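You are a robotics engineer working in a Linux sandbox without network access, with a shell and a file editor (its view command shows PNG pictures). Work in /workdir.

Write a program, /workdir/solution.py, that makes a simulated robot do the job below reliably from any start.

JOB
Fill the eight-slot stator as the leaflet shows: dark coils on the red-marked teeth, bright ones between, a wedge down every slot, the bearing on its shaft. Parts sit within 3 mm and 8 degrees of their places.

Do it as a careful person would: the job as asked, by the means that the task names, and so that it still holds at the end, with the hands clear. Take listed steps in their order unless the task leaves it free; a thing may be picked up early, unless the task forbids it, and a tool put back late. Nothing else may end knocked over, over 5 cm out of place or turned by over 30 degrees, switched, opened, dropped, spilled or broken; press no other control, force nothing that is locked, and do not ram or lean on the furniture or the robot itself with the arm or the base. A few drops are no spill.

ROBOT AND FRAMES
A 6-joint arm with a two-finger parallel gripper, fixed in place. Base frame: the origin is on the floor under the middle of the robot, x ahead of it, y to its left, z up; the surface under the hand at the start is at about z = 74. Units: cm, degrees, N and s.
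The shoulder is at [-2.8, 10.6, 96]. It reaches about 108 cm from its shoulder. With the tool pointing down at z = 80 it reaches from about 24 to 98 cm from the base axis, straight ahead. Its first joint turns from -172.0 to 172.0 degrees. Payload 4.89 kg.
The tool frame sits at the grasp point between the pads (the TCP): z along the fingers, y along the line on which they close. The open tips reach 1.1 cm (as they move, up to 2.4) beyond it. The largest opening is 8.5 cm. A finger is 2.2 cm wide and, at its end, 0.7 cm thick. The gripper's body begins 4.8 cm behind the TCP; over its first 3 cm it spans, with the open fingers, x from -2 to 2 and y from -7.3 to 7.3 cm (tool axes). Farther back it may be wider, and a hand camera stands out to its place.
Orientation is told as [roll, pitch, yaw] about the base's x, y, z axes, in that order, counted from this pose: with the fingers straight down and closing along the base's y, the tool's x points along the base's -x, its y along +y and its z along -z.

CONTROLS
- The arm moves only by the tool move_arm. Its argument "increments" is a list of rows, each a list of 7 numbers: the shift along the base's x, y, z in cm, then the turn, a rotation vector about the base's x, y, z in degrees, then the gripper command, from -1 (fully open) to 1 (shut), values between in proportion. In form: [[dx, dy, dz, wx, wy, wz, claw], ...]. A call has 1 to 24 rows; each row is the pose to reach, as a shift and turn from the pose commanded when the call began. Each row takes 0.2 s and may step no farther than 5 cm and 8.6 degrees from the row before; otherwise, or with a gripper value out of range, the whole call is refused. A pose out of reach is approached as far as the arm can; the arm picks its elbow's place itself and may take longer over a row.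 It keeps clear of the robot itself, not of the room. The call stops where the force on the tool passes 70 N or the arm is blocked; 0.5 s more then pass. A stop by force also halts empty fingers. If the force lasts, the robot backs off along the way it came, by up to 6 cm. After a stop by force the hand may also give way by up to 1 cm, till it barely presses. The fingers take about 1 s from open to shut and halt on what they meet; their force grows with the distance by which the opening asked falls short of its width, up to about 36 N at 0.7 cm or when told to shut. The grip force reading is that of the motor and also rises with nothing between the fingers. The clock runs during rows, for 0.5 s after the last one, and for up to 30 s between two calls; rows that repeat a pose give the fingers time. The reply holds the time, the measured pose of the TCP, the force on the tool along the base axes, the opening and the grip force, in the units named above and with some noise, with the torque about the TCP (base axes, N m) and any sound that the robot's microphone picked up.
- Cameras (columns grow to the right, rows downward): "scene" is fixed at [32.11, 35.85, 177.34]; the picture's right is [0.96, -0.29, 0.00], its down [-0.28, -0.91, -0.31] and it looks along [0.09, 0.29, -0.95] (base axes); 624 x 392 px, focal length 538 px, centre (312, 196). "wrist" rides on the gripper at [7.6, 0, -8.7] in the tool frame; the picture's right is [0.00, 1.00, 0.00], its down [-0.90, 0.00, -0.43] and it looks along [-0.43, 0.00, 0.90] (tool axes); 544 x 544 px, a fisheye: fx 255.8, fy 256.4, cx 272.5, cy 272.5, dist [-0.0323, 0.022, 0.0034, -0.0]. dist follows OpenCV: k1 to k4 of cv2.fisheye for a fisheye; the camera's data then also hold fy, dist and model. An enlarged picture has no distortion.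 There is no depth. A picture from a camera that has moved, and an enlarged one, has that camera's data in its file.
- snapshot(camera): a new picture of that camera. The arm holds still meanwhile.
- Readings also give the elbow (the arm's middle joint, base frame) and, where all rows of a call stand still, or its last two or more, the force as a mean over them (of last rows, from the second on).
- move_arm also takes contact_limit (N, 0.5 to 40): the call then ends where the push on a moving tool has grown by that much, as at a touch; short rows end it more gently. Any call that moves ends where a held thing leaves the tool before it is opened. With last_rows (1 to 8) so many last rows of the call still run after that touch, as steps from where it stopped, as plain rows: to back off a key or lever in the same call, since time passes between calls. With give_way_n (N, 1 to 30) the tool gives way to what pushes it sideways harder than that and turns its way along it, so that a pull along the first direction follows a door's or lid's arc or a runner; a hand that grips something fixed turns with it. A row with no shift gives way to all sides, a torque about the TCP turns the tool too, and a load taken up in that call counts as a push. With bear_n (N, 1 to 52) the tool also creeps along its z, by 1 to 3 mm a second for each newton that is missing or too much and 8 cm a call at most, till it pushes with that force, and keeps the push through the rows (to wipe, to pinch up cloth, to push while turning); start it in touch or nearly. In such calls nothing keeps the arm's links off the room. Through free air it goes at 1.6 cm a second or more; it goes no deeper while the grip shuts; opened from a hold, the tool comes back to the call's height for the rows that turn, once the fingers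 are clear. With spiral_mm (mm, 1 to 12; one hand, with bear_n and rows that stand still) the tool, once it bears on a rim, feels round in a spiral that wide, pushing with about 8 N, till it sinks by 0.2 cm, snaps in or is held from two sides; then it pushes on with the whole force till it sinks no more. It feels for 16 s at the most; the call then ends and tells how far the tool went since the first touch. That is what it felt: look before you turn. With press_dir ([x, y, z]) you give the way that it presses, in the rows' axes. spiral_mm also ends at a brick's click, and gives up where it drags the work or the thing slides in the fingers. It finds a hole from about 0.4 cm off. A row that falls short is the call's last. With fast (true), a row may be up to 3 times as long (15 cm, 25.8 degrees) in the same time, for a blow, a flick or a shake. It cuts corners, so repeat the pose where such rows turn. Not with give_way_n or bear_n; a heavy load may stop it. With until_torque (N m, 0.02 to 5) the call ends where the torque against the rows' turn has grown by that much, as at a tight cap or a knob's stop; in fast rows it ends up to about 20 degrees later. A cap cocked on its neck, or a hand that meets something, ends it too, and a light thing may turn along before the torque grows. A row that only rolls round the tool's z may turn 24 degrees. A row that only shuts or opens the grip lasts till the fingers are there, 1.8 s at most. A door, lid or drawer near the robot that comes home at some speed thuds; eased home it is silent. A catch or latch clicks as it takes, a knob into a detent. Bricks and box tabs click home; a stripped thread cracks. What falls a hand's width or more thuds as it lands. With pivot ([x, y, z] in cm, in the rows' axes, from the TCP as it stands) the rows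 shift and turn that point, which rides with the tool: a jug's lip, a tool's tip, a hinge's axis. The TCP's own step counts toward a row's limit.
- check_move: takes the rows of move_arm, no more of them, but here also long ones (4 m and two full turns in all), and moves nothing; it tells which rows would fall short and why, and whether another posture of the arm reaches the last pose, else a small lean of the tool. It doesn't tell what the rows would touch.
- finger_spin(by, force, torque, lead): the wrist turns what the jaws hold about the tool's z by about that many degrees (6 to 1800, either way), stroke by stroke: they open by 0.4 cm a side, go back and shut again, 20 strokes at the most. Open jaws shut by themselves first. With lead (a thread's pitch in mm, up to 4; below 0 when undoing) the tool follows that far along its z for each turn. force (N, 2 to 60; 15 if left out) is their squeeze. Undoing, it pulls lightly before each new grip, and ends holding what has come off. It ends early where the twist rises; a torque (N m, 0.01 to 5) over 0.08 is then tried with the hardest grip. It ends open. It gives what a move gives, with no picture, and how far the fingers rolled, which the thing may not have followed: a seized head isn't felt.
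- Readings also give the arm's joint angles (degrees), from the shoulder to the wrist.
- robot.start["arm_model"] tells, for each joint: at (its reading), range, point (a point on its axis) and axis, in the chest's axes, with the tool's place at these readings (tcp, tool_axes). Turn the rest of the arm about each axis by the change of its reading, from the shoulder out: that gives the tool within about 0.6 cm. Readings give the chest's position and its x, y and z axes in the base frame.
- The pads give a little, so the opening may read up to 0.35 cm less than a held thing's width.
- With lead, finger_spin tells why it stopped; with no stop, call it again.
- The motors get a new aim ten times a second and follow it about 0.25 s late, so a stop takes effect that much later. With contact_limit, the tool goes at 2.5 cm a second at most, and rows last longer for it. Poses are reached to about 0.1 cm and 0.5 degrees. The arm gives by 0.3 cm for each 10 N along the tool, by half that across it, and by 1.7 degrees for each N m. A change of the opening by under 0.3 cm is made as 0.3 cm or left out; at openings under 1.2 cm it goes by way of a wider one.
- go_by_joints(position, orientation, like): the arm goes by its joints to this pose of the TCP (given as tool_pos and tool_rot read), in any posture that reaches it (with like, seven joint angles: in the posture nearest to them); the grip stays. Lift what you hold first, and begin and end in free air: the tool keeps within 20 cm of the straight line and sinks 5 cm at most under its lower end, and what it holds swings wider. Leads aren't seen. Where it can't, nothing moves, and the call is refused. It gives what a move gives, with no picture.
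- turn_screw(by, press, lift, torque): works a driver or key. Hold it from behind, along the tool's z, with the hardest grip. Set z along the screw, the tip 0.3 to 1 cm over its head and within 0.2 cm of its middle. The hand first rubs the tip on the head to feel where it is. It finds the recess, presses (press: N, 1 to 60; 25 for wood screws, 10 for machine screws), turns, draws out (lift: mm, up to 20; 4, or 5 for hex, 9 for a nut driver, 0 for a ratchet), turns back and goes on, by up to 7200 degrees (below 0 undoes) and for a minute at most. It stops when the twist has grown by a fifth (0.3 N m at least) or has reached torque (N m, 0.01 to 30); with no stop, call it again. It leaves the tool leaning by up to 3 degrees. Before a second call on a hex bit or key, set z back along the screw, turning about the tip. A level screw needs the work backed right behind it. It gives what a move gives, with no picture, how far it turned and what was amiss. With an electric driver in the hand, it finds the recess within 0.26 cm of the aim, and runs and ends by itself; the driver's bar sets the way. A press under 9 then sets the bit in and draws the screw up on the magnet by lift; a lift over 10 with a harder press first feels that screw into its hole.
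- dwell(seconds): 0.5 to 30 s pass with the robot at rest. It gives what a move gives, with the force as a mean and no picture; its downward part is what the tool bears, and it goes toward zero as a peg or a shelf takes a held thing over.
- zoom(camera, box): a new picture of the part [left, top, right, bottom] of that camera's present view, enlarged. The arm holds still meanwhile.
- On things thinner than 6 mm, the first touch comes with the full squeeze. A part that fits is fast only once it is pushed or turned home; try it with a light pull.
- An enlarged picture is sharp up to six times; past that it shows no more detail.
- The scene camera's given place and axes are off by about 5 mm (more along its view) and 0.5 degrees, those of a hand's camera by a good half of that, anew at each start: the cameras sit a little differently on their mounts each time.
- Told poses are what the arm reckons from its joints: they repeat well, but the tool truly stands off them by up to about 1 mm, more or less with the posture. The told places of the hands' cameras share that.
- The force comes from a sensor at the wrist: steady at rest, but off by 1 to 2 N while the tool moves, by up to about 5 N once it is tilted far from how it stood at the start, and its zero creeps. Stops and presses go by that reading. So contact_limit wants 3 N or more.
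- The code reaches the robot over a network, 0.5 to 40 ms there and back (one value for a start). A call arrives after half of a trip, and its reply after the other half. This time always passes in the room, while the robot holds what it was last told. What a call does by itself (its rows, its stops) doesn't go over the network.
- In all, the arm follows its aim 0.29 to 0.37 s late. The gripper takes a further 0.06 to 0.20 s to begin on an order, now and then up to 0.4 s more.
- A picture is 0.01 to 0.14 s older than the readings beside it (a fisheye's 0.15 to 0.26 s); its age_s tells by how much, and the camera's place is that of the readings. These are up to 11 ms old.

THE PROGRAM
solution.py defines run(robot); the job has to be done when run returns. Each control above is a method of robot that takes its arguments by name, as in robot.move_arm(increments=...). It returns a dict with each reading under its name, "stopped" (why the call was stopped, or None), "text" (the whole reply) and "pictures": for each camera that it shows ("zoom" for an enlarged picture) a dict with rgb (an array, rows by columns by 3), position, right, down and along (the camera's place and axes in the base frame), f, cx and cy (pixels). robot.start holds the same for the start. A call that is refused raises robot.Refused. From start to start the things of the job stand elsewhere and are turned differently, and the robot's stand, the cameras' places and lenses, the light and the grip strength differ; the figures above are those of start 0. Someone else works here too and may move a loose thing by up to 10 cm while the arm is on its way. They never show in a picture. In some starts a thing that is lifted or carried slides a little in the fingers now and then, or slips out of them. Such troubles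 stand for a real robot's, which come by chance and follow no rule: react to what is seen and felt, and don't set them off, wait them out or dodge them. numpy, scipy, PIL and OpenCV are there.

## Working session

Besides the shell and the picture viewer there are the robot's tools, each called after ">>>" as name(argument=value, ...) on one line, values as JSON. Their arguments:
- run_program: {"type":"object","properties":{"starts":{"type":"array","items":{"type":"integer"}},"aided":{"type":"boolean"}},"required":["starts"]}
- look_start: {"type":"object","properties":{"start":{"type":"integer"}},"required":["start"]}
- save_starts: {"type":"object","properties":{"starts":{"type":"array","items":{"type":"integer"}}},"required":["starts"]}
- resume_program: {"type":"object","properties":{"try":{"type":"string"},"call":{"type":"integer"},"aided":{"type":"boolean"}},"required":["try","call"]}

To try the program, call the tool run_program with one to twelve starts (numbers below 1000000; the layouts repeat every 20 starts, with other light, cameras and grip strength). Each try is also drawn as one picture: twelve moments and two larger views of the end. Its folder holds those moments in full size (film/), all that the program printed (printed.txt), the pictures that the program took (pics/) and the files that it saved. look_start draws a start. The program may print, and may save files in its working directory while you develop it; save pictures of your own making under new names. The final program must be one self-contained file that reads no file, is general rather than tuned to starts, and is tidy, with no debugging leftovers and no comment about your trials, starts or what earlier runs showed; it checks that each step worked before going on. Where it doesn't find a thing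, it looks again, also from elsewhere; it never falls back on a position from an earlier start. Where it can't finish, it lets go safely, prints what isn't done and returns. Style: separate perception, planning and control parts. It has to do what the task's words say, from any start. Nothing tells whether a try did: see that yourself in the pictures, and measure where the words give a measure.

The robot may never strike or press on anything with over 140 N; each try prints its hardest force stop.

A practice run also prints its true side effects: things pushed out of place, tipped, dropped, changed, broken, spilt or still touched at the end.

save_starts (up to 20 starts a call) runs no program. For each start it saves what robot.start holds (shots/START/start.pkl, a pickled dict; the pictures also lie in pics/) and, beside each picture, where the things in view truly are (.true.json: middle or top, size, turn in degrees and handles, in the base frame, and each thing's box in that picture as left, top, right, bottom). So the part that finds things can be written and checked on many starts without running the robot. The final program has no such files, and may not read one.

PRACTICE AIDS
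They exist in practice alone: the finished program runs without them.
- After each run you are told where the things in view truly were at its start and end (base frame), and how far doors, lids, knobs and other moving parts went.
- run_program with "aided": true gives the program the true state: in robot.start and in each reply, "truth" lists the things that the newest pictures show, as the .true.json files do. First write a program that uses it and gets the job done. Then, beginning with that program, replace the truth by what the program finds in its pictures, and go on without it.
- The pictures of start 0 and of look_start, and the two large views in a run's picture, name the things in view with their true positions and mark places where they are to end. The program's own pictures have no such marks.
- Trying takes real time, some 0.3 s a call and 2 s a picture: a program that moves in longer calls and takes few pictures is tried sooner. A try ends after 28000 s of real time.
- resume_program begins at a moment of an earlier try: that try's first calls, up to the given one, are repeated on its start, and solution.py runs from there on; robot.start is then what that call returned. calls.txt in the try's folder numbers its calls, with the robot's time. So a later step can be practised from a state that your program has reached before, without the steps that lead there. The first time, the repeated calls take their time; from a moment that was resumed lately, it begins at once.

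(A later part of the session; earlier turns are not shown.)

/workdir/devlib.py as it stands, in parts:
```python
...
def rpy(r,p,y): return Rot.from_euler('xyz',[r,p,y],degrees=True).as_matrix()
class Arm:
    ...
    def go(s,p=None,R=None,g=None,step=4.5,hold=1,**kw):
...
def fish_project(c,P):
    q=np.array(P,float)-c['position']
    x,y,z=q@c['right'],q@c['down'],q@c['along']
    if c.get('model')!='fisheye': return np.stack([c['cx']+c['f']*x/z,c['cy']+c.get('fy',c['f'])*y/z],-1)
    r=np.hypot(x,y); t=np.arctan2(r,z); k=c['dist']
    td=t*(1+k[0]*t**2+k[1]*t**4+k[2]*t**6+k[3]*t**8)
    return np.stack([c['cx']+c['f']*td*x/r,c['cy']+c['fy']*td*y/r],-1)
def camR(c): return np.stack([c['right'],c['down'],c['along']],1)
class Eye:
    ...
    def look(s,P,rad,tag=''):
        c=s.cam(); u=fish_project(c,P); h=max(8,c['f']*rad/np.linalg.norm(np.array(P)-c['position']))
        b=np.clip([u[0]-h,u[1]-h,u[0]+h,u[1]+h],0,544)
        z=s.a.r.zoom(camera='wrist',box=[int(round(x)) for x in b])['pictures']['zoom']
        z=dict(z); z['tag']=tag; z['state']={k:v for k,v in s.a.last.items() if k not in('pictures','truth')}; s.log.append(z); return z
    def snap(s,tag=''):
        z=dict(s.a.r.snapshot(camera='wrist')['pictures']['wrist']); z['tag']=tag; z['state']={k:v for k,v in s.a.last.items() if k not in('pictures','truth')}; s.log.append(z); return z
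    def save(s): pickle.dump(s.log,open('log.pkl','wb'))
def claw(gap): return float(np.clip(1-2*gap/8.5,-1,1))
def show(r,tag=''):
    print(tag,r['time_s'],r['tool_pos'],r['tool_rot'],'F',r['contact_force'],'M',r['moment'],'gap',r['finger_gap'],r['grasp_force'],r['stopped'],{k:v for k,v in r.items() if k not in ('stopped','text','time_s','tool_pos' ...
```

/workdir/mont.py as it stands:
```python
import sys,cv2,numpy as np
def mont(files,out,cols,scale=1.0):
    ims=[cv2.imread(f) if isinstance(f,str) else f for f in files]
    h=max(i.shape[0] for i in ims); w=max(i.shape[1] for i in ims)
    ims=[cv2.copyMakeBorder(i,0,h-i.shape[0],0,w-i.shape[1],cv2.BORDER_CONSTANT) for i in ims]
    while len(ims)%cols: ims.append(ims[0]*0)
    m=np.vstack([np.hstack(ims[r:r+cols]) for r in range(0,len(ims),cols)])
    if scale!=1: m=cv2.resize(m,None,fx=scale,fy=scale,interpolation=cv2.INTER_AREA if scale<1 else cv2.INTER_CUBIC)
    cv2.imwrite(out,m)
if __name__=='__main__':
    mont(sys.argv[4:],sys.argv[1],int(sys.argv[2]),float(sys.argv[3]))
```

View /workdir/pics/m.png

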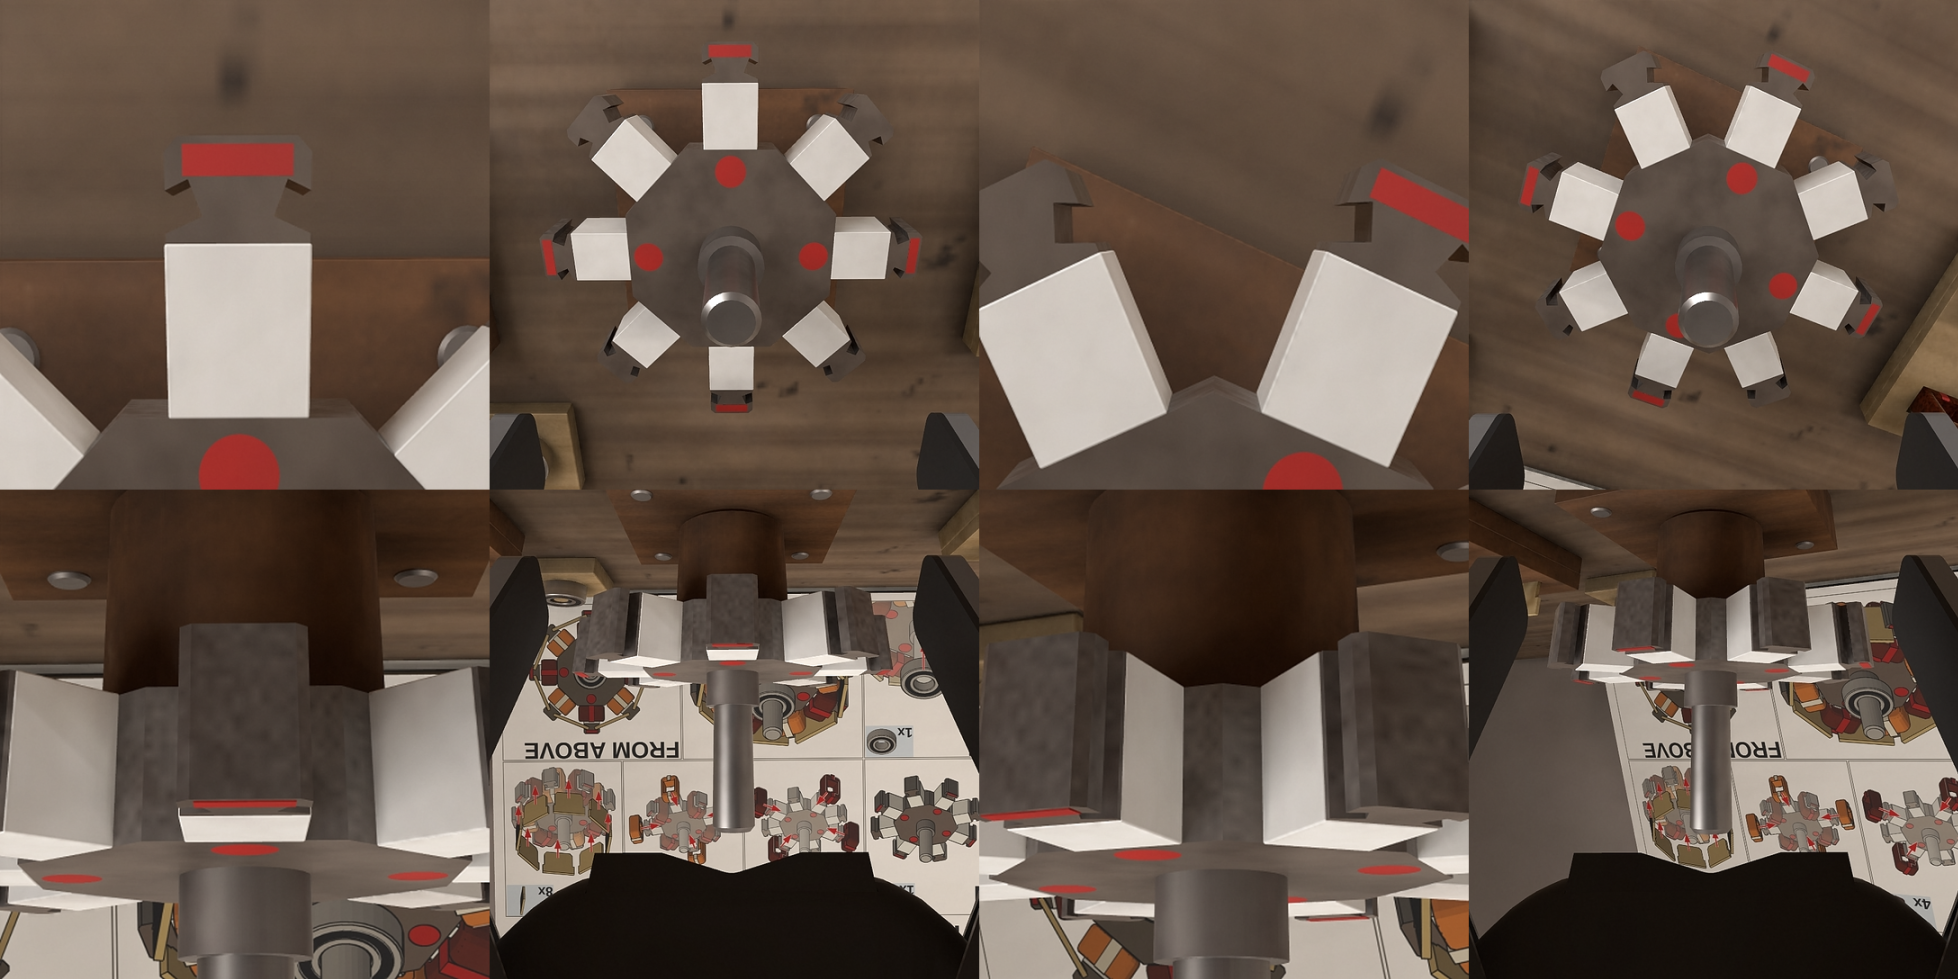

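View /workdir/pics/m2.png

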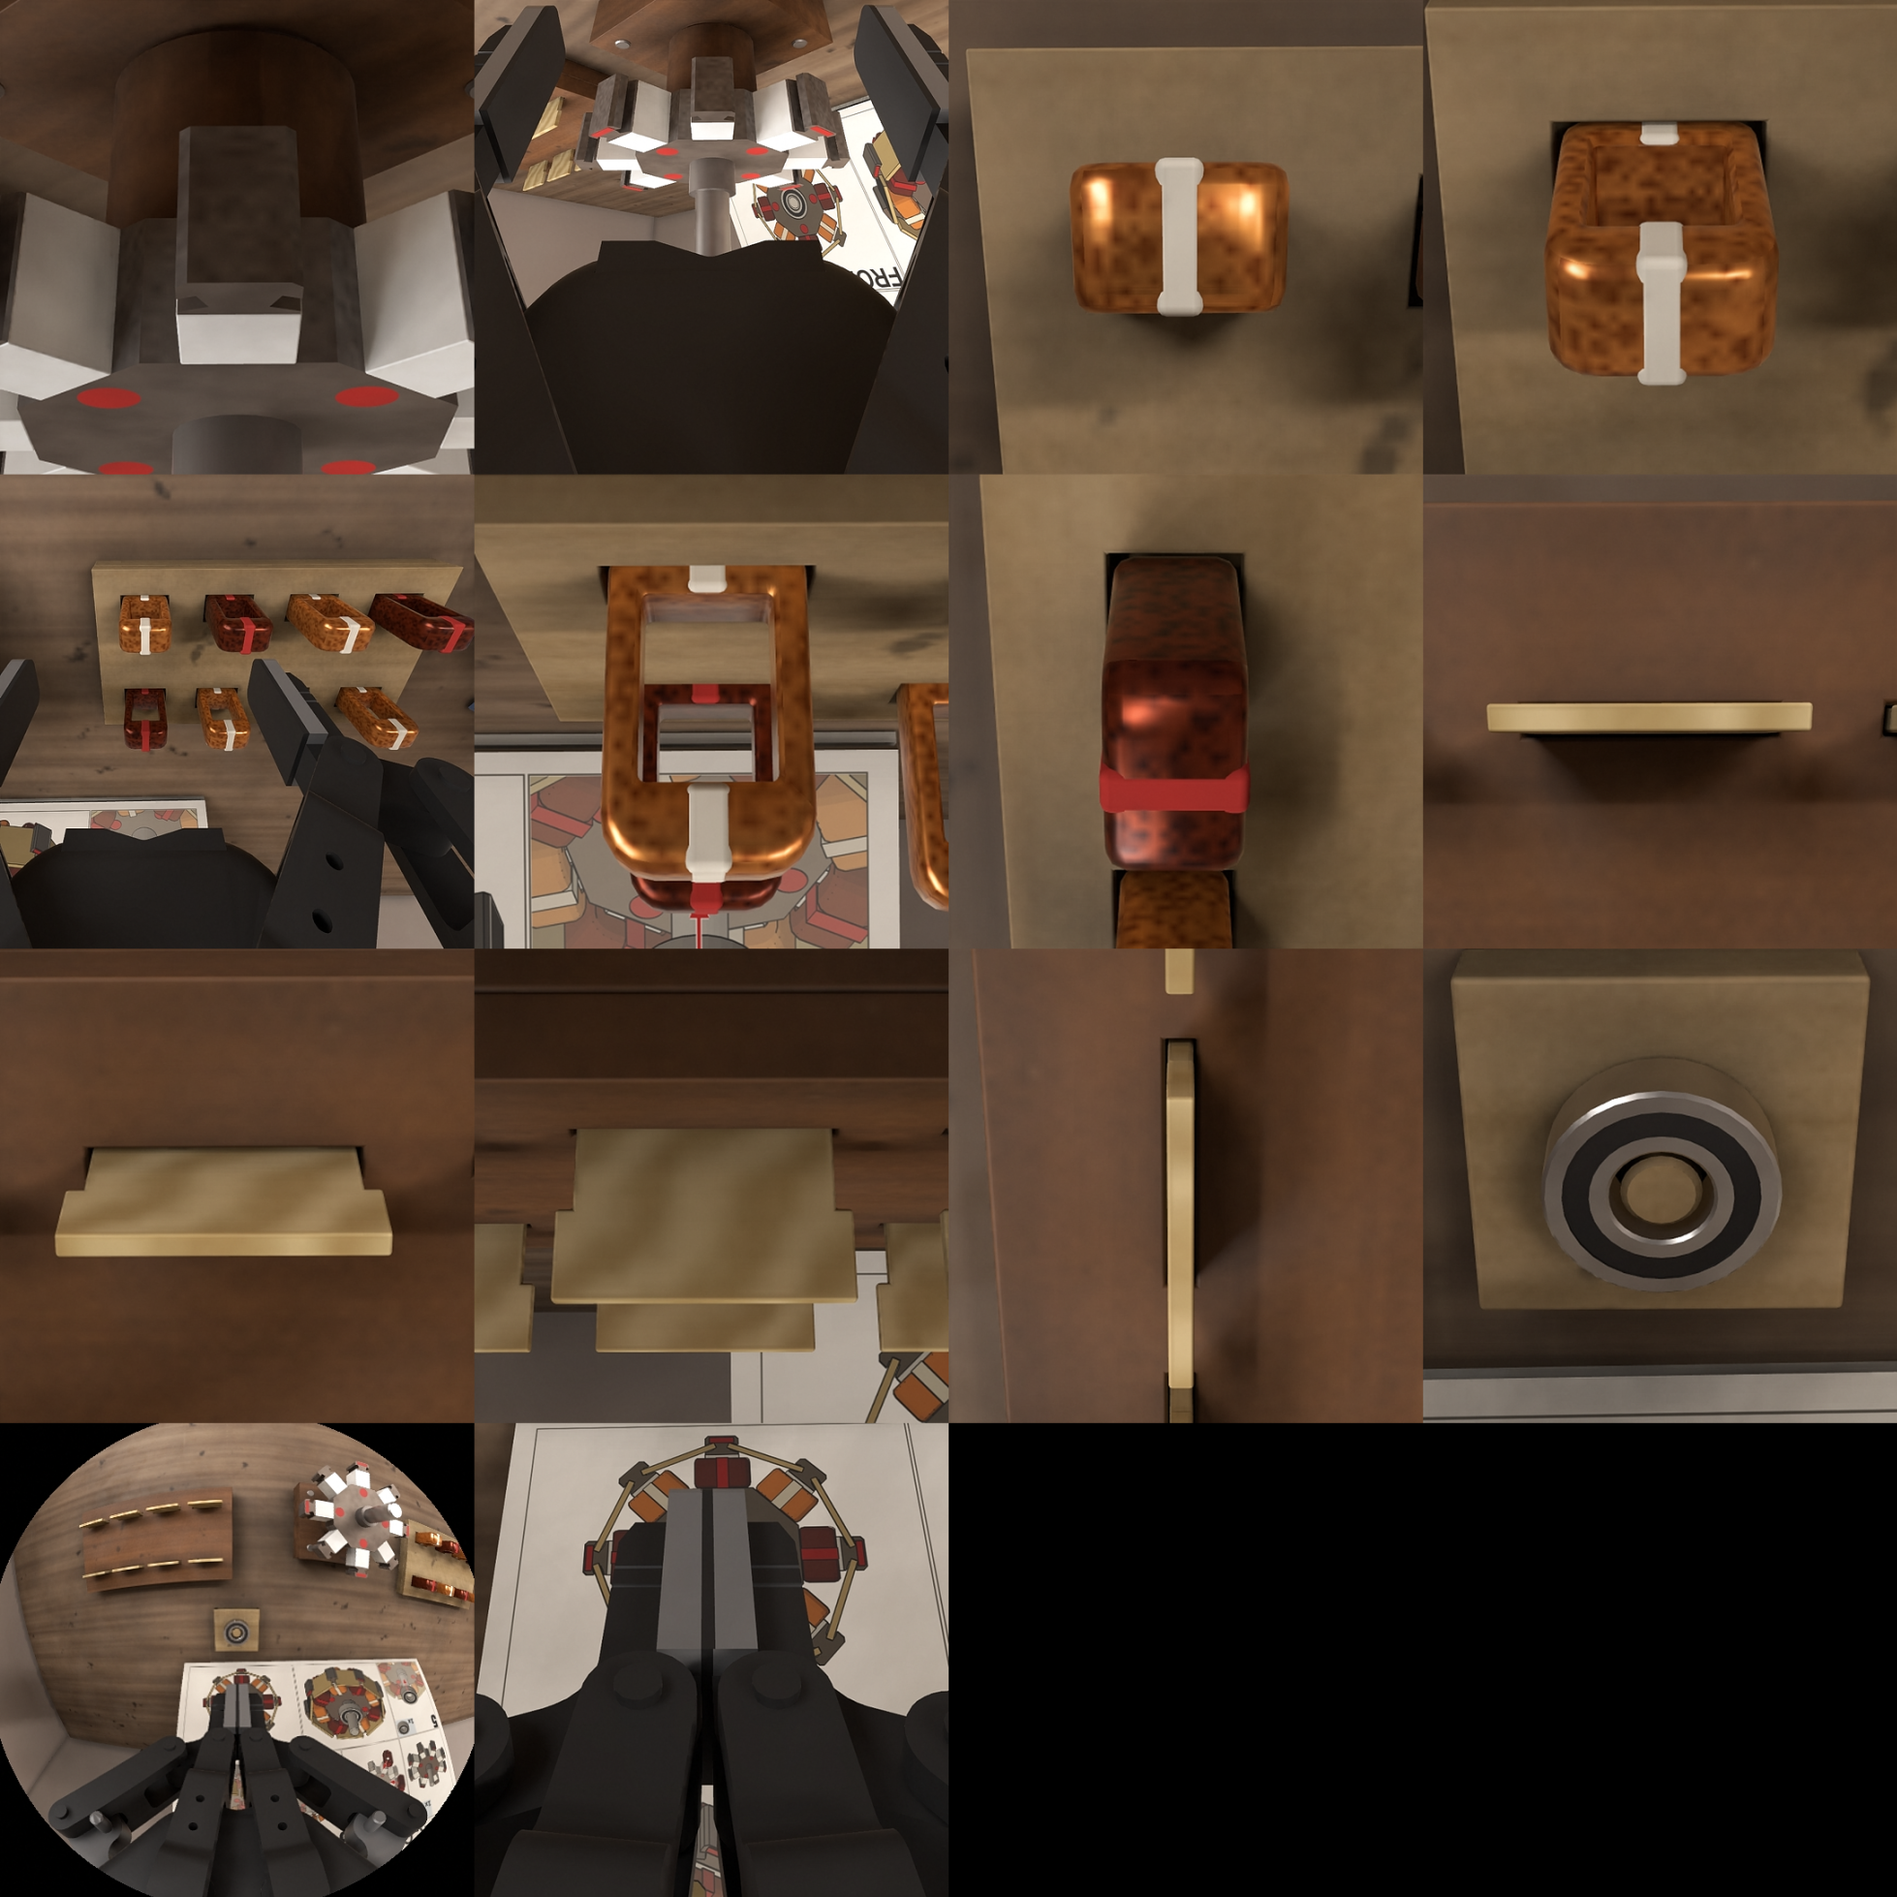

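```bash
cd /workdir; cat > geo.py <<'E'
import pickle,numpy as np,cv2
from scipy.optimize import least_squares
from scipy.ndimage import map_coordinates, gaussian_filter
from devlib import *
np.set_printoptions(suppress=True,precision=3,linewidth=170)
def cpose(c,he):
    R=camR(c); return c['position']+R@he[:3], R@Rot.from_rotvec(he[3:],degrees=True).as_matrix()
def proj(c,P,he=np.zeros(6)):
    p,R=cpose(c,he); q=(np.array(P,float)-p)@R
    return np.stack([c['cx']+c['f']*q[...,0]/q[...,2],c['cy']+c['f']*q[...,1]/q[...,2]],-1)
def ray(c,u,he):
    p,R=cpose(c,he); u=np.array(u,float)
    d=np.stack([(u[...,0]-c['cx'])/c['f'],(u[...,1]-c['cy'])/c['f'],np.ones(u.shape[:-1])],-1)@R.T
    return p,d
def rect(c,he,o,ex,ey,half,ppc=100):
    g=np.arange(-half*ppc,half*ppc+1)/ppc
    X,Y=np.meshgrid(g,-g); P=np.array(o)+X[...,None]*np.array(ex)+Y[...,None]*np.array(ey)
    u=proj(c,P,he).astype(np.float32)
    return cv2.remap(c['rgb'],u[...,0],u[...,1],cv2.INTER_CUBIC)
def grid(im,half,ppc=100,step=0.5):
    im=im[...,::-1].copy(); ov=im.copy()
    for v in np.arange(-np.floor(half/step)*step,half+1e-6,step):
        k=int(round((v+half)*ppc)); n=im.shape[0]-1
        cv2.line(ov,(k,0),(k,n),(0,255,0),1); cv2.line(ov,(0,k),(n,k),(0,255,0),1)
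        cv2.putText(im,f'{v:.1f}',(k+2,12),0,.4,(0,255,255)); cv2.putText(im,f'{-v:.1f}',(2,k-2),0,.4,(0,255,255))
    return cv2.addWeighted(im,.75,ov,.25,0)
def search(ch,u,n,w,pol):
    t=np.arange(-w,w+.01,.25)
    S=u[:,None]+t[None,:,None]*n[:,None]
    v=map_coordinates(ch,[S[...,1],S[...,0]],order=1,mode='nearest')
    g=(v[:,4:]-v[:,:-4])*pol; tt=t[2:-2]
    if pol==0: g=np.abs(v[:,4:]-v[:,:-4])
    k=g.argmax(1); ok=(k>2)&(k<len(tt)-3); i=np.arange(len(u)); gm=g[i,k]
    wgt=np.clip(g-0.5*gm[:,None],0,None)*(np.abs(tt[None]-tt[k][:,None])<3)
    off=(wgt*tt).sum(1)/(wgt.sum(1)+1e-9)
    ok&=(u>w).all(1)&(u<543-w).all(1)
    return u+off[:,None]*n,gm,ok
E
cat > an2.py <<'E'
from geo import *
L5=[r['pictures']['zoom'] for r in pickle.load(open('runs/005_start2/log.pkl','rb')) if 'zoom' in r['pictures']]
L6=pickle.load(open('runs/006_start2/log.pkl','rb'))
V=L5+L6[:10]
names='cx cy cz yaw rin rout hw zw rdot dotr s0 s1 shw zs'.split()
x=np.r_[43.13,67.12,83.74,45,3.33,5.15,.75,0,2.76,.42,5.95,6.25,.55,-.04,.026,.271,.171,.022,.062,.235]
def model(x):
    cx,cy,cz,yaw,rin,rout,hw,zw,rd,dr,s0,s1,shw,zs=x[:14]
    P=[];T=[];kind=[]
    for k in range(8):
        R=rpy(0,0,yaw+45*k); pts=[]
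        def poly(c,kd,n):
            for j in range(4):
                a,b=np.array(c[j]),np.array(c[(j+1)%4])
                for t in np.linspace(.2,.8,n): pts.append((a+t*(b-a),(b-a)/np.linalg.norm(b-a),kd+j))
        poly([(rin,-hw,zw),(rout,-hw,zw),(rout,hw,zw),(rin,hw,zw)],0,5)
        if k%2==0:
            poly([(s0,-shw,zs),(s1,-shw,zs),(s1,shw,zs),(s0,shw,zs)],4,3)
            for a in np.linspace(0,2*np.pi,12,endpoint=False): pts.append((np.array([rd+dr*np.cos(a),dr*np.sin(a),0]),np.array([-np.sin(a),np.cos(a),0]),8))
        for p,t,kd in pts: P.append(R@p+[cx,cy,cz]);T.append(R@t);kind.append(kd)
    return np.array(P),np.array(T),np.array(kind)
for it,w in enumerate((12,8,5,4,3)):
    P,T,kind=model(x); obs=[]
    for c in V:
        im=gaussian_filter(c['rgb'].astype(float),(.8,.8,0)); he=x[14:]
        u=proj(c,P,he); d=proj(c,P+.01*T,he)-u; d/=np.linalg.norm(d,axis=1)[:,None]
        N=np.cross(T,[0,0,1]); n=np.c_[d[:,1],-d[:,0]]; n*=np.sign(((proj(c,P+.01*N,he)-u)*n).sum(1))[:,None]
        q1,g1,o1=search(im[...,2],u,n,w,-1); q2,g2,o2=search(im[...,0]-im[...,1],u,n,w,-1)
        white=kind<4; q=np.where(white[:,None],q1,q2); ok=np.where(white,o1&(g1>12),o2&(g2>12))
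        sidevis=((c['position']-P)*N).sum(1)>-.2
        ok&=~(white&(kind%2==0)&sidevis)
        obs.append((np.nonzero(ok)[0],q[ok],n[ok]))
    def res(x):
        P=model(x)[0]; return np.concatenate([((proj(c,P[i],x[14:])-q)*n).sum(1) for c,(i,q,n) in zip(V,obs)])
    s=least_squares(res,x,loss='cauchy',f_scale=.7); x=s.x
    print(dict(zip(names,x.round(3).tolist())),x[14:],np.median(np.abs(s.fun)),len(s.fun))
k=0
for c,(i,q,n) in zip(V,obs):
    r=s.fun[k:k+len(i)];k+=len(i); print(len(i),round(c['f']),np.median(np.abs(r)).round(2),np.linalg.lstsq(n,np.clip(r,-3,3),rcond=None)[0])
np.save('x_stator.npy',x)
E
python3 an2.py
```

```text
{'cx': 43.143, 'cy': 67.121, 'cz': 83.181, 'yaw': 44.89, 'rin': 3.394, 'rout': 5.235, 'hw': 0.817, 'zw': -0.013, 'rdot': 2.741, 'dotr': 0.475, 's0': 5.899, 's1': 6.211, 'shw': 0.605, 'zs': -0.013} [ 0.023 -0.068  0.782 -0.226  0.072  0.216] 0.31304136089448475 3226
{'cx': 43.142, 'cy': 67.12, 'cz': 83.225, 'yaw': 44.855, 'rin': 3.396, 'rout': 5.239, 'hw': 0.819, 'zw': -0.021, 'rdot': 2.744, 'dotr': 0.476, 's0': 5.903, 's1': 6.215, 'shw': 0.606, 'zs': -0.02} [ 0.026 -0.053  0.736 -0.232  0.062  0.237] 0.3098820566795035 3392
{'cx': 43.142, 'cy': 67.12, 'cz': 83.222, 'yaw': 44.858, 'rin': 3.396, 'rout': 5.238, 'hw': 0.818, 'zw': -0.021, 'rdot': 2.744, 'dotr': 0.476, 's0': 5.902, 's1': 6.215, 'shw': 0.606, 'zs': -0.02} [ 0.025 -0.055  0.741 -0.233  0.066  0.235] 0.31073099677495736 3401
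{'cx': 43.142, 'cy': 67.12, 'cz': 83.223, 'yaw': 44.856, 'rin': 3.396, 'rout': 5.239, 'hw': 0.818, 'zw': -0.021, 'rdot': 2.744, 'dotr': 0.476, 's0': 5.902, 's1': 6.215, 'shw': 0.606, 'zs': -0.019} [ 0.025 -0.054  0.74  -0.233  0.063  0.236] 0.3067930588149075 3381
{'cx': 43.142, 'cy': 67.12, 'cz': 83.231, 'yaw': 44.86, 'rin': 3.396, 'rout': 5.239, 'hw': 0.819, 'zw': -0.023, 'rdot': 2.744, 'dotr': 0.477, 's0': 5.903, 's1': 6.215, 'shw': 0.606, 'zs': -0.021} [ 0.027 -0.048  0.733 -0.223  0.059  0.237] 0.29408742621963485 3305
207 935 0.36 [-0.114 -0.588]
207 683 0.48 [0.222 0.578]
216 682 0.14 [0.052 0.01 ]
194 682 0.22 [ 0.075 -0.062]
215 683 0.25 [-0.367 -0.146]
194 683 0.13 [0.132 0.094]
174 472 0.23 [0.016 0.128]
81 1456 0.65 [-0.684 -0.771]
188 472 0.22 [-0.168 -0.096]
71 1456 1.01 [-1.488 -0.86 ]
179 474 0.32 [ 0.454 -0.16 ]
72 1460 0.63 [-0.079 -0.955]
10 1492 1.49 [-1.747 -1.549]
214 571 0.28 [-0.147 -0.007]
44 1492 0.21 [0.058 0.055]
211 571 0.3 [0.45  0.133]
81 1421 0.89 [-0.507  0.972]
174 560 0.42 [-0.404  0.522]
106 1421 0.96 [1.316 0.866]
176 560 0.54 [1.009 0.641]
88 1312 0.61 [ 0.416 -0.585]
203 458 0.29 [ 0.38  -0.071]
```

```bash
cd /workdir; cat > an3.py <<'E'
from geo import *
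from mont import mont
L6=pickle.load(open('runs/006_start2/log.pkl','rb'))
x=np.load('x_stator.npy'); he=x[14:]; S=x[:3]-[0,0,.02]; yaw=x[3]
Y=rpy(0,0,yaw+180); Y2=rpy(0,0,yaw+202.5); Z=np.array([0,0,1.])
ims=[grid(rect(L6[0],he,S+Y@[5.5,0,0],Y@[0,-1,0],Y@[1,0,0],1.2,300),1.2,300,.2),
 grid(rect(L6[2],he,S+Y2@[5.3,1.6,0],Y2@[0,1,0],Y2@[1,0,0],1.2,300),1.2,300,.2),
 grid(rect(L6[4],he,S+Y@[6.3,0,-1.4],Y@[0,1,0],Z,2,180),2,180,.2*2),
 grid(rect(L6[5],he,S+Y@[0,0,2.5],Y@[0,1,0],Z,3,120),3,120,.5)]
ims=[np.clip(i.astype(float)*1.5,0,255).astype(np.uint8) for i in ims]
mont(ims,'pics/m.png',2)
E
python3 an3.py
```

```text
(no output)
```

View /workdir/pics/m.png

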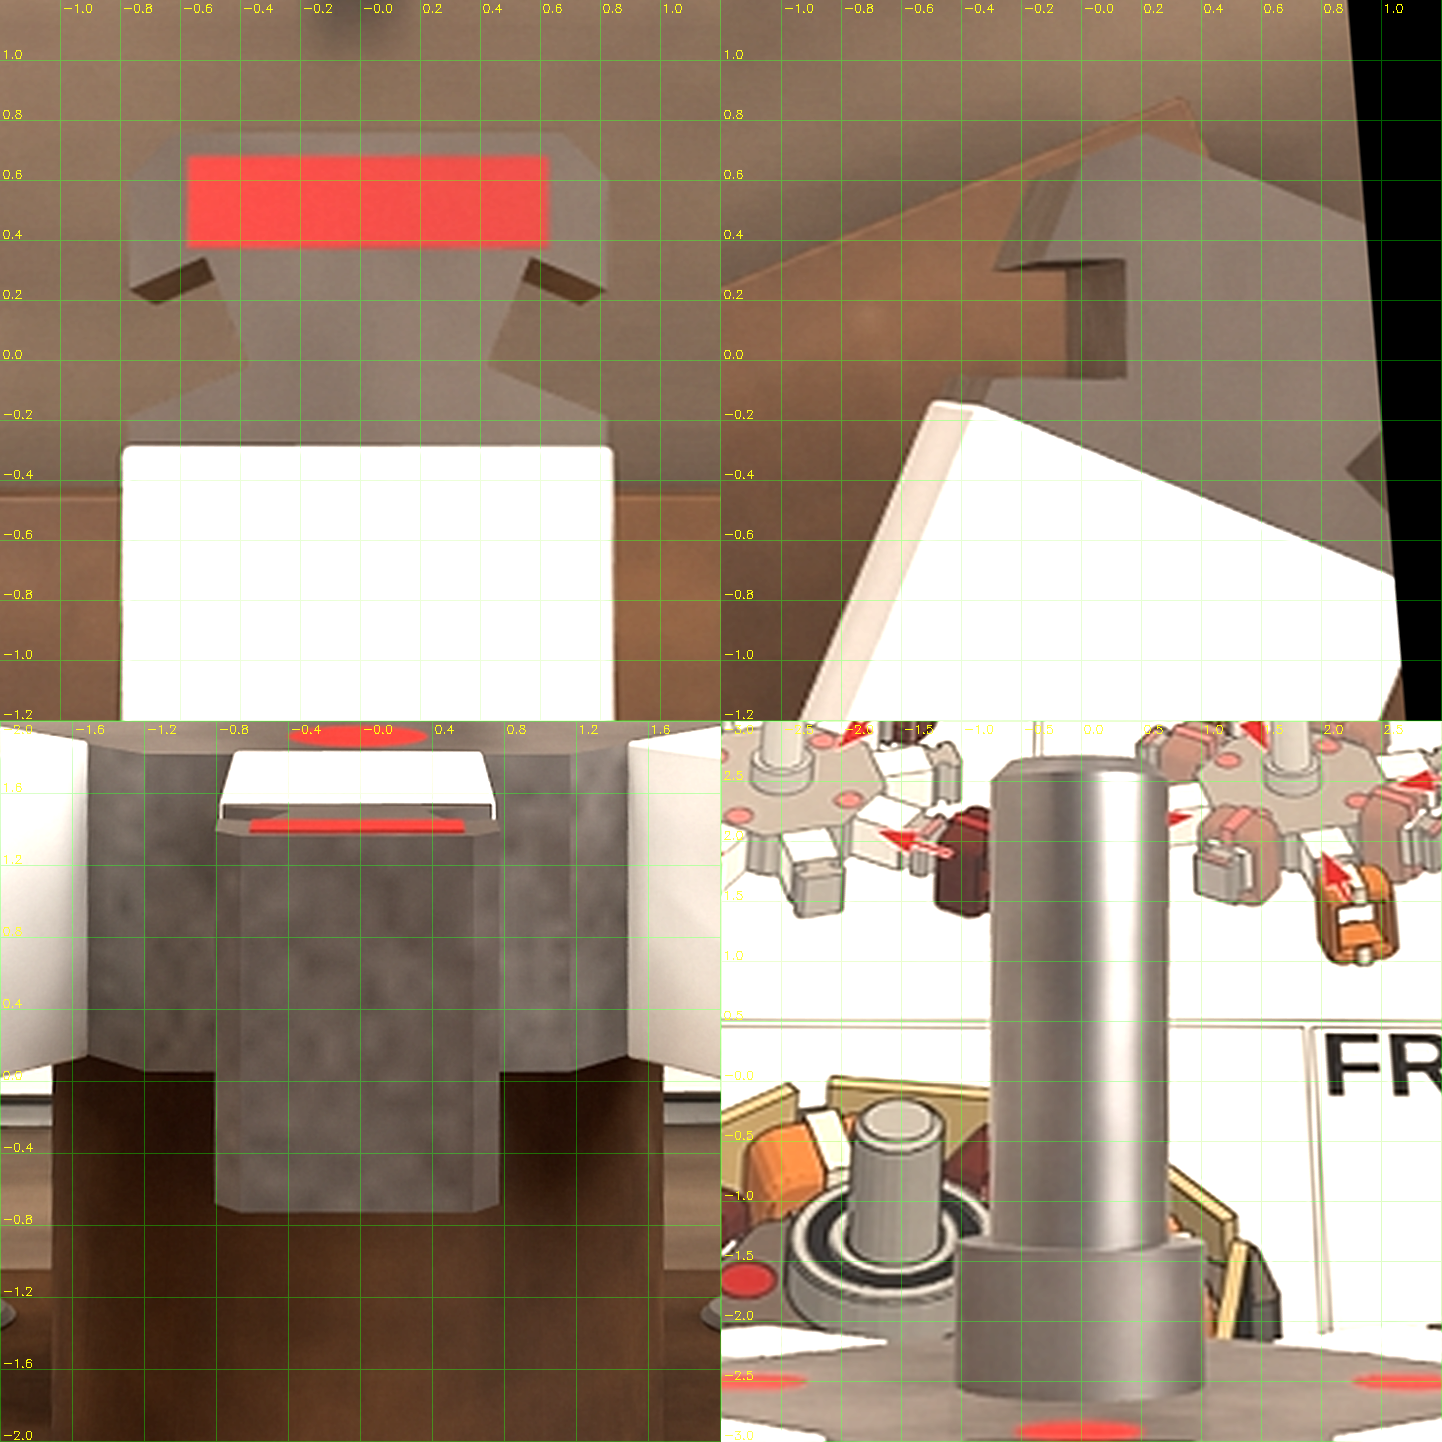

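```bash
cd /workdir; cat > an3.py <<'E'
from geo import *
from mont import mont
L6=pickle.load(open('runs/006_start2/log.pkl','rb'))
print([(i,c['tag']) for i,c in enumerate(L6)])
x=np.load('x_stator.npy'); he=x[14:]; yaw=44.9
K=rpy(0,0,yaw); Z=np.array([0,0,1.]); X=K[:,0];Y=K[:,1]
C=np.array([30.76,77.43,77.4]);W=np.array([56.92,51.27,76.8]);B=np.array([62.6,68.9,75.7])
ims=[grid(rect(L6[10],he,C+2.2*Z,-Y,X,1.6,150),1.6,150,.4),
grid(rect(L6[11],he,C-.8*X,-Y,Z,2.4,100),2.4,100,.4),
grid(rect(L6[13],he,C-.8*X,-Y,Z,2.4,100),2.4,100,.4),
grid(rect(L6[15],he,W+1.6*Z,-Y,X,2.4,100),2.4,100,.4),
grid(rect(L6[17],he,W-.15*X,-Y,Z,2.4,100),2.4,100,.4),
grid(rect(L6[19],he,B+.55*Z,-Y,X,2.4,100),2.4,100,.4)]
ims=[np.clip(i.astype(float)*1.3,0,255).astype(np.uint8) for i in ims]
mont(ims,'pics/m.png',3)
E
python3 an3.py
```

```text
[(0, 'tip'), (1, 'stator'), (2, 'tip'), (3, 'stator'), (4, 'side'), (5, 'side'), (6, 'side'), (7, 'side'), (8, 'side'), (9, 'side'), (10, 'coiltop'), (11, 'coil'), (12, 'coils'), (13, 'coilside'), (14, 'coil'), (15, 'wtop'), (16, 'w'), (17, 'wside'), (18, 'w'), (19, 'b'), (20, 'shut'), (21, 'shut')]
```

View /workdir/pics/m.png

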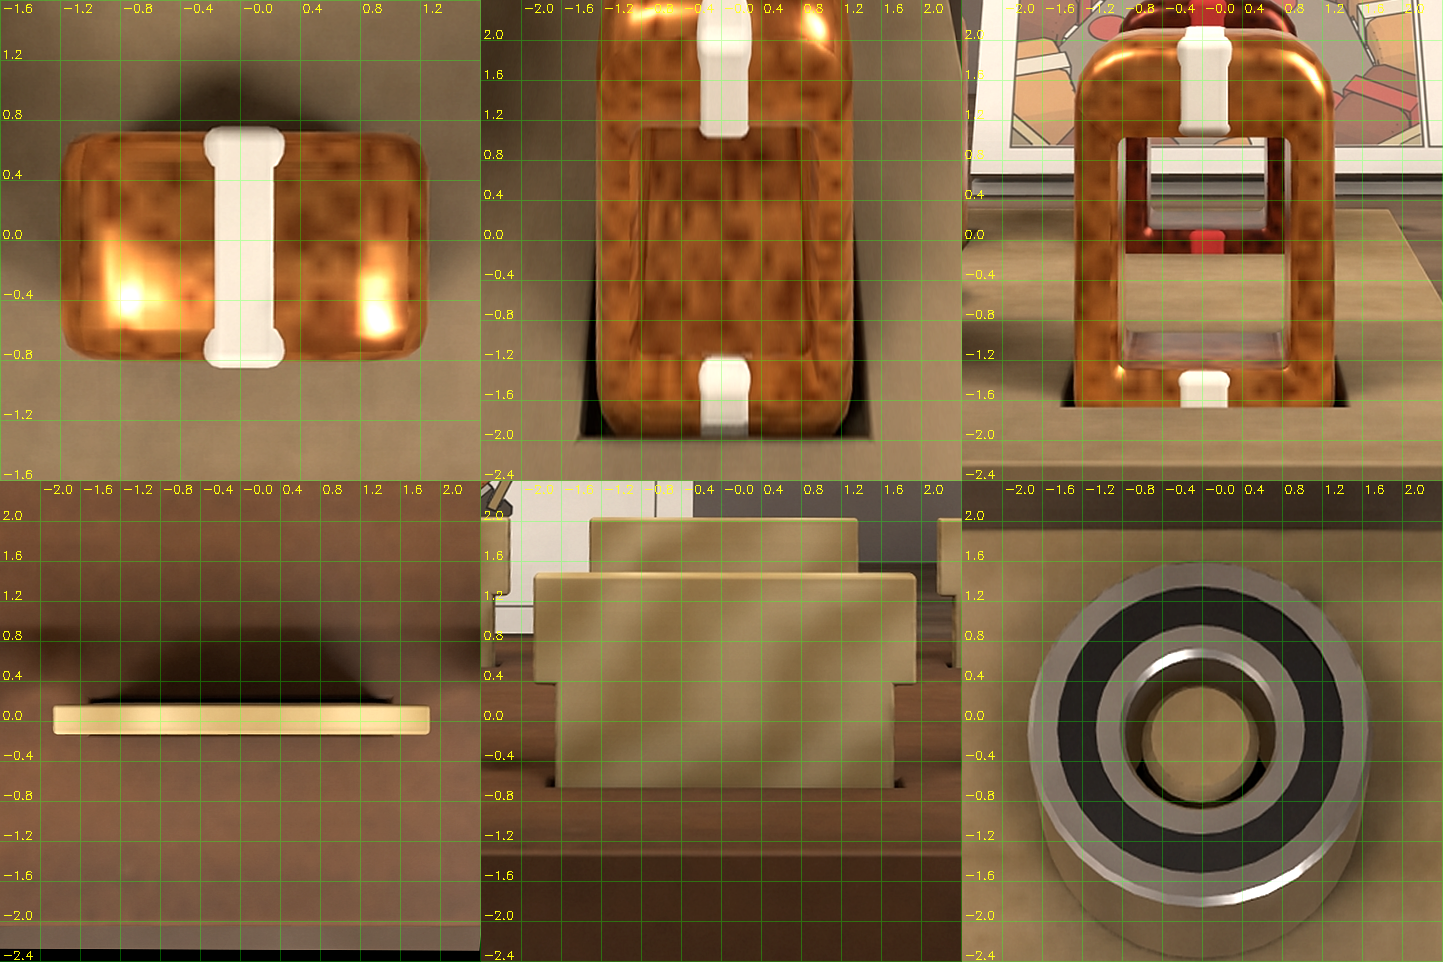

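```bash
cd /workdir; cat >> devlib.py <<'E'
def settle(a,p,R,n=3,verbose=True):
    p=np.array(p,float); r=a.go(p,R)
    for i in range(n):
        dp=p-r['tool_pos']; dR=R@rpy(*r['tool_rot']).T; w=Rot.from_matrix(dR).as_rotvec(degrees=True)
        if verbose: print('  settle',dp.round(2),w.round(2))
        if np.abs(dp).max()<.015 and np.abs(w).max()<.12: break
        r=a.go(a.p+dp,dR@a.R)
    return r
E
cat > main.py <<'E'
def run(robot):
    a=Arm(robot); e=Eye(a)
    S=np.array([43.142,67.12,83.21]); K=rpy(0,0,44.9); Z=np.array([0,0,1.])
    C=S+K@[-1.5,21,0]; C[2]=79.5   # top of a dark coil
    a.go(S+[0,0,20],K); a.go(C+12*Z,K,g=claw(3.8))
    off=0.6
    settle(a,C+K@[-off,0,4],K); show(a.last); e.look(C-Z,4,'pre')
    settle(a,C+K@[-off,0,-0.2],K); show(a.last); e.look(C-Z,3.5,'open')
    show(a.go(g=1,hold=3)); e.look(C-Z,3.5,'shut')
    show(a.go(a.p+1.5*Z,step=.5)); show(a.go(a.p+12*Z)); e.look(a.p+K@[off,0,-1.5],3,'held'); e.snap()
    T=S+K@[-6.28-.8-.3-off,0,-1.05+2.2-.2]
    a.go(T+8*Z); settle(a,T,K); e.look(a.p+K@[off+1,0,-1.5],4.5,'pre')
    for i in range(17):
        r=a.go(a.p+K@[.2,0,0],hold=2); show(r,i); print('     ',(K.T@r['contact_force']).round(1),(K.T@(r['tool_pos']-S)).round(2),(K.T@(a.p-S)).round(2))
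        if np.linalg.norm(r['contact_force'])>25: break
    e.look(a.p+K@[off+1,0,-1.5],4.5,'in')
    show(a.go(g=claw(3.3),hold=3)); show(a.go(a.p+6*Z)); e.look(S+K@[-4,0,0],4.5,'after')
    e.save()
E
cat devlib.py main.py > solution.py
```

```text
(no output)
```

>>> run_program(starts=[2])

```text
start 2: the program ran to its end; ended at 49 s after 45 calls; force stops 0; side effects: none; picture: runs/007_start2/film.png
truly, at the start (base frame, cm): dark running coil middle [20.2, 88.0, 77.4], turned 45.0 degrees; broad bamboo wedge middle [53.4, 54.8, 76.8], turned 45.0 degrees; bright starting coil middle [25.1, 93.0, 77.4], turned 45.0 degrees; broad bamboo wedge middle [56.9, 51.3, 76.8], turned 45.0 degrees; dark running coil middle [28.6, 89.4, 77.4], turned 45.0 degrees; broad bamboo wedge middle [60.5, 47.7, 76.8], turned 45.0 degrees; bright starting coil middle [23.7, 84.5, 77.4], turned 45.0 degrees; broad bamboo wedge middle [64.0, 44.2, 76.8], turned 45.0 degrees; dark running coil middle [27.2, 81.0, 77.4], turned 45.0 degrees; broad bamboo wedge middle [58.3, 59.7, 76.8], turned 45.0 degrees; bright starting coil middle [32.2, 85.9, 77.4], turned 45.0 degrees; broad bamboo wedge middle [61.9, 56.2, 76.8], turned 45.0 degrees; dark running coil middle [35.7, 82.4, 77.4], turned 45.0 degrees; broad bamboo wedge middle [65.4, 52.7, 76.8], turned 45.0 degrees; bright starting coil middle [30.8, 77.4, 77.4], turned 45.0 degrees; broad bamboo wedge middle [68.9, 49.1, 76.8], turned 45.0 degrees
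truly, at the end (base frame, cm): dark running coil middle [20.2, 88.0, 77.4], turned 45.0 degrees; broad bamboo wedge middle [53.4, 54.8, 76.8], turned 45.0 degrees; bright starting coil middle [25.1, 93.0, 77.4], turned 45.0 degrees; broad bamboo wedge middle [56.9, 51.3, 76.8], turned 45.0 degrees; dark running coil middle [28.6, 89.4, 77.4], turned 45.0 degrees; broad bamboo wedge middle [60.5, 47.7, 76.8], turned 45.0 degrees; bright starting coil middle [23.7, 84.5, 77.4], turned 45.0 degrees; broad bamboo wedge middle [64.0, 44.2, 76.8], turned 45.0 degrees; dark running coil middle [40.2, 64.1, 82.1], turned 45.0 degrees; broad bamboo wedge middle [58.3, 59.7, 76.8], turned 45.0 degrees; bright starting coil middle [32.2, 85.9, 77.4], turned 45.0 degrees; broad bamboo wedge middle [61.9, 56.2, 76.8], turned 45.0 degrees; dark running coil middle [35.7, 82.4, 77.4], turned 45.0 degrees; broad bamboo wedge middle [65.4, 52.7, 76.8], turned 45.0 degrees; bright starting coil middle [30.8, 77.4, 77.4], turned 45.0 degrees; broad bamboo wedge middle [68.9, 49.1, 76.8], turned 45.0 degrees
 [0.0, -0.2, -0.7] M [0.05, -0.03, 0.01] gap 2.65 25.7 None {'mean force': [-0.3, -0.09, -0.57]}
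      [-0.1 -0.1 -0.7] [-6.62  0.    0.92] [-6.63 -0.03  0.93]
7 34.5 [38.59, 62.55, 84.11] [-0.2, 0.1, 44.9] F [-0.4, -0.2, -0.8] M [0.07, -0.08, 0.02] gap 2.65 25.8 None {'mean force': [-0.51, 0.08, -0.56]}
      [-0.4  0.1 -0.8] [-6.45 -0.02  0.9 ] [-6.43 -0.03  0.93]
8 35.8 [38.72, 62.72, 84.11] [-0.2, 0.1, 44.9] F [0.3, -0.3, -0.7] M [0.02, 0.01, 0.02] gap 2.65 26.0 None {'mean force': [0.01, -0.11, -0.44]}
      [ 0.  -0.4 -0.7] [-6.24  0.    0.9 ] [-6.23 -0.03  0.93]
9 37.0 [38.88, 62.85, 84.11] [-0.2, 0.1, 44.9] F [-1.0, 0.5, -0.2] M [0.04, -0.07, 0.01] gap 2.65 25.6 None {'mean force': [-0.5, 0.18, -0.25]}
      [-0.4  1.1 -0.2] [-6.03 -0.02  0.9 ] [-6.03 -0.03  0.93]
10 38.3 [39.0, 63.02, 84.09] [-0.2, 0.1, 44.9] F [-0.4, -0.3, -0.5] M [0.06, -0.1, 0.02] gap 2.65 26.0 None {'mean force': [-0.3, -0.21, -0.41]}
      [-0.5  0.1 -0.5] [-5.83  0.02  0.88] [-5.83 -0.03  0.93]
11 39.5 [39.13, 63.08, 84.08] [-0.2, 0.1, 44.9] F [-0.2, -0.4, -0.5] M [0.06, -0.06, 0.01] gap 2.65 25.6 None {'mean force': [-0.24, -0.31, -0.34]}
      [-0.4 -0.1 -0.5] [-5.69 -0.03  0.87] [-5.63 -0.03  0.93]
12 40.8 [39.25, 63.24, 84.14] [-0.2, 0.1, 44.9] F [-0.3, -0.6, -0.3] M [0.1, -0.07, 0.01] gap 2.65 26.2 None {'mean force': [-0.26, -0.39, -0.41]}
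      [-0.6 -0.2 -0.3] [-5.5  -0.    0.93] [-5.43 -0.03  0.93]
13 42.0 [39.39, 63.42, 84.14] [-0.2, 0.1, 44.9] F [-0.3, -0.4, -0.1] M [0.06, -0.08, 0.02] gap 2.65 25.6 None {'mean force': [-0.21, -0.13, -0.4]}
      [-0.5 -0.1 -0.1] [-5.27  0.03  0.93] [-5.23 -0.03  0.93]
14 43.3 [39.58, 63.54, 84.15] [-0.2, 0.1, 44.9] F [-0.7, 0.3, -0.3] M [0.02, -0.09, 0.01] gap 2.65 25.8 None {'mean force': [-0.45, -0.07, -0.15]}
      [-0.3  0.7 -0.3] [-5.05 -0.02  0.94] [-5.03 -0.03  0.93]
15 44.6 [39.68, 63.71, 84.13] [-0.2, 0.1, 44.9] F [-0.1, -0.3, 0.0] M [0.06, -0.05, 0.02] gap 2.65 25.3 None {'mean force': [-0.25, -0.28, -0.11]}
      [-0.3 -0.1  0. ] [-4.86  0.03  0.92] [-4.83 -0.03  0.93]
16 45.8 [39.78, 63.74, 84.09] [-0.2, 0.2, 45.0] F [-3.8, -2.9, 0.5] M [0.05, -0.06, 0.07] gap 2.65 25.8 None {'mean force': [-3.23, -2.45, 0.48]}
      [-4.7  0.6  0.5] [-4.77 -0.02  0.88] [-4.63 -0.03  0.93]
 47.9 [39.76, 63.74, 84.09] [-0.2, 0.3, 45.0] F [-1.7, 0.2, 0.0] M [-0.01, -0.11, -0.01] gap 3.33 0.1 None {'mean force': [-1.08, -0.25, 0.1]}
 49.1 [39.86, 63.8, 90.16] [0.2, -0.3, 45.0] F [-0.6, 0.0, 0.1] M [0.0, -0.13, 0.01] gap 3.37 0.1 None {}
```

```bash
cd /workdir; head -32 runs/007_start2/printed.txt | cut -c1-170; python3 mont.py pics/m.png 4 0.8 $(ls runs/007_start2/pics/*.png | tail -8)
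```

```text
  settle [ 0.03  0.   -0.01] [-0.07 -0.07  0.2 ]
  settle [ 0.02  0.   -0.02] [-0.07 -0.07 -0.3 ]
  settle [-0.05 -0.05  0.01] [0.35 0.21 0.2 ]
 8.9 [26.8, 80.49, 83.5] [0.1, -0.1, 44.7] F [0.1, 0.3, 0.1] M [-0.05, -0.01, 0.02] gap 3.84 0.0 None {}
  settle [0.02 0.03 0.07] [-0.07 -0.07  0.2 ]
  settle [ 0.02  0.02 -0.07] [-0.07 -0.07 -0.4 ]
  settle [-0.08 -0.05  0.01] [0.35 0.21 0.2 ]
 13.2 [26.8, 80.52, 79.28] [0.1, 0.0, 44.7] F [0.2, -0.1, 0.0] M [0.03, 0.02, 0.03] gap 3.84 0.1 None {}
 15.2 [26.8, 80.52, 79.28] [0.1, 0.0, 44.7] F [0.3, -0.1, 0.5] M [0.01, 0.01, 0.03] gap 2.65 25.7 None {'mean force': [0.2, -0.02, 0.19]}
 16.7 [26.82, 80.51, 80.82] [0.1, 0.0, 44.7] F [-0.3, 0.0, -1.0] M [0.03, -0.08, 0.0] gap 2.65 25.2 None {}
 18.2 [26.82, 80.53, 92.81] [0.1, 0.0, 44.7] F [0.0, -0.1, -0.8] M [0.04, -0.02, -0.02] gap 2.65 26.2 None {}
  settle [-0.   -0.01 -0.01] [-0.07 -0.07  0.2 ]
  settle [-0.   -0.01 -0.01] [-0.07 -0.07 -0.3 ]
  settle [-0.01 -0.03  0.  ] [ 0.21  0.07 -0.  ]
0 25.8 [37.6, 61.59, 84.12] [-0.2, 0.1, 44.9] F [-0.4, -0.4, -0.5] M [0.08, -0.09, 0.02] gap 2.65 26.0 None {'mean force': [-0.21, -0.27, -0.46]}
      [-0.6 -0.  -0.5] [-7.83 -0.01  0.91] [-7.83 -0.03  0.93]
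1 27.0 [37.74, 61.74, 84.14] [-0.2, 0.1, 44.9] F [-0.2, -0.1, -0.1] M [0.03, -0.04, 0.0] gap 2.65 26.2 None {'mean force': [-0.17, -0.26, -0.22]}
      [-0.2  0.1 -0.1] [-7.62  0.    0.93] [-7.63 -0.03  0.93]
2 28.3 [37.9, 61.83, 84.1] [-0.2, 0.1, 44.9] F [-1.5, -0.2, -0.7] M [-0.02, -0.12, 0.02] gap 2.65 25.6 None {'mean force': [-0.88, -0.37, -0.3]}
      [-1.2  0.9 -0.7] [-7.45 -0.05  0.89] [-7.43 -0.03  0.93]
3 29.5 [38.03, 62.0, 84.09] [-0.2, 0.1, 44.9] F [-0.3, -0.5, -0.5] M [0.07, -0.06, 0.01] gap 2.65 26.2 None {'mean force': [-0.31, -0.32, -0.36]}
      [-0.6 -0.1 -0.5] [-7.24 -0.02  0.88] [-7.23 -0.03  0.93]
4 30.8 [38.14, 62.16, 84.16] [-0.2, 0.1, 44.9] F [0.1, -0.2, -0.3] M [0.03, -0.02, 0.01] gap 2.65 25.5 None {'mean force': [-0.13, -0.16, -0.42]}
      [-0.1 -0.2 -0.3] [-7.04  0.02  0.95] [-7.03 -0.03  0.93]
5 32.0 [38.28, 62.26, 84.16] [-0.2, 0.1, 44.9] F [-0.3, 0.4, -0.4] M [0.02, -0.04, -0.02] gap 2.65 25.4 None {'mean force': [-0.64, 0.18, -0.51]}
      [ 0.1  0.5 -0.4] [-6.87 -0.01  0.95] [-6.83 -0.03  0.93]
6 33.3 [38.45, 62.45, 84.13] [-0.2, 0.1, 44.9] F [0.0, -0.2, -0.7] M [0.05, -0.03, 0.01] gap 2.65 25.7 None {'mean force': [-0.3, -0.09, -0.57]}
      [-0.1 -0.1 -0.7] [-6.62  0.    0.92] [-6.63 -0.03  0.93]
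7 34.5 [38.59, 62.55, 84.11] [-0.2, 0.1, 44.9] F [-0.4, -0.2, -0.8] M [0.07, -0.08, 0.02] gap 2.65 25.8 None {'mean force': [-0.51, 0.08, -0.56]}
      [-0.4  0.1 -0.8] [-6.45 -0.02  0.9 ] [-6.43 -0.03  0.93]
8 35.8 [38.72, 62.72, 84.11] [-0.2, 0.1, 44.9] F [0.3, -0.3, -0.7] M [0.02, 0.01, 0.02] gap 2.65 26.0 None {'mean force': [0.01, -0.11, -0.44]}
      [ 0.  -0.4 -0.7] [-6.24  0.    0.9 ] [-6.23 -0.03  0.93]
```

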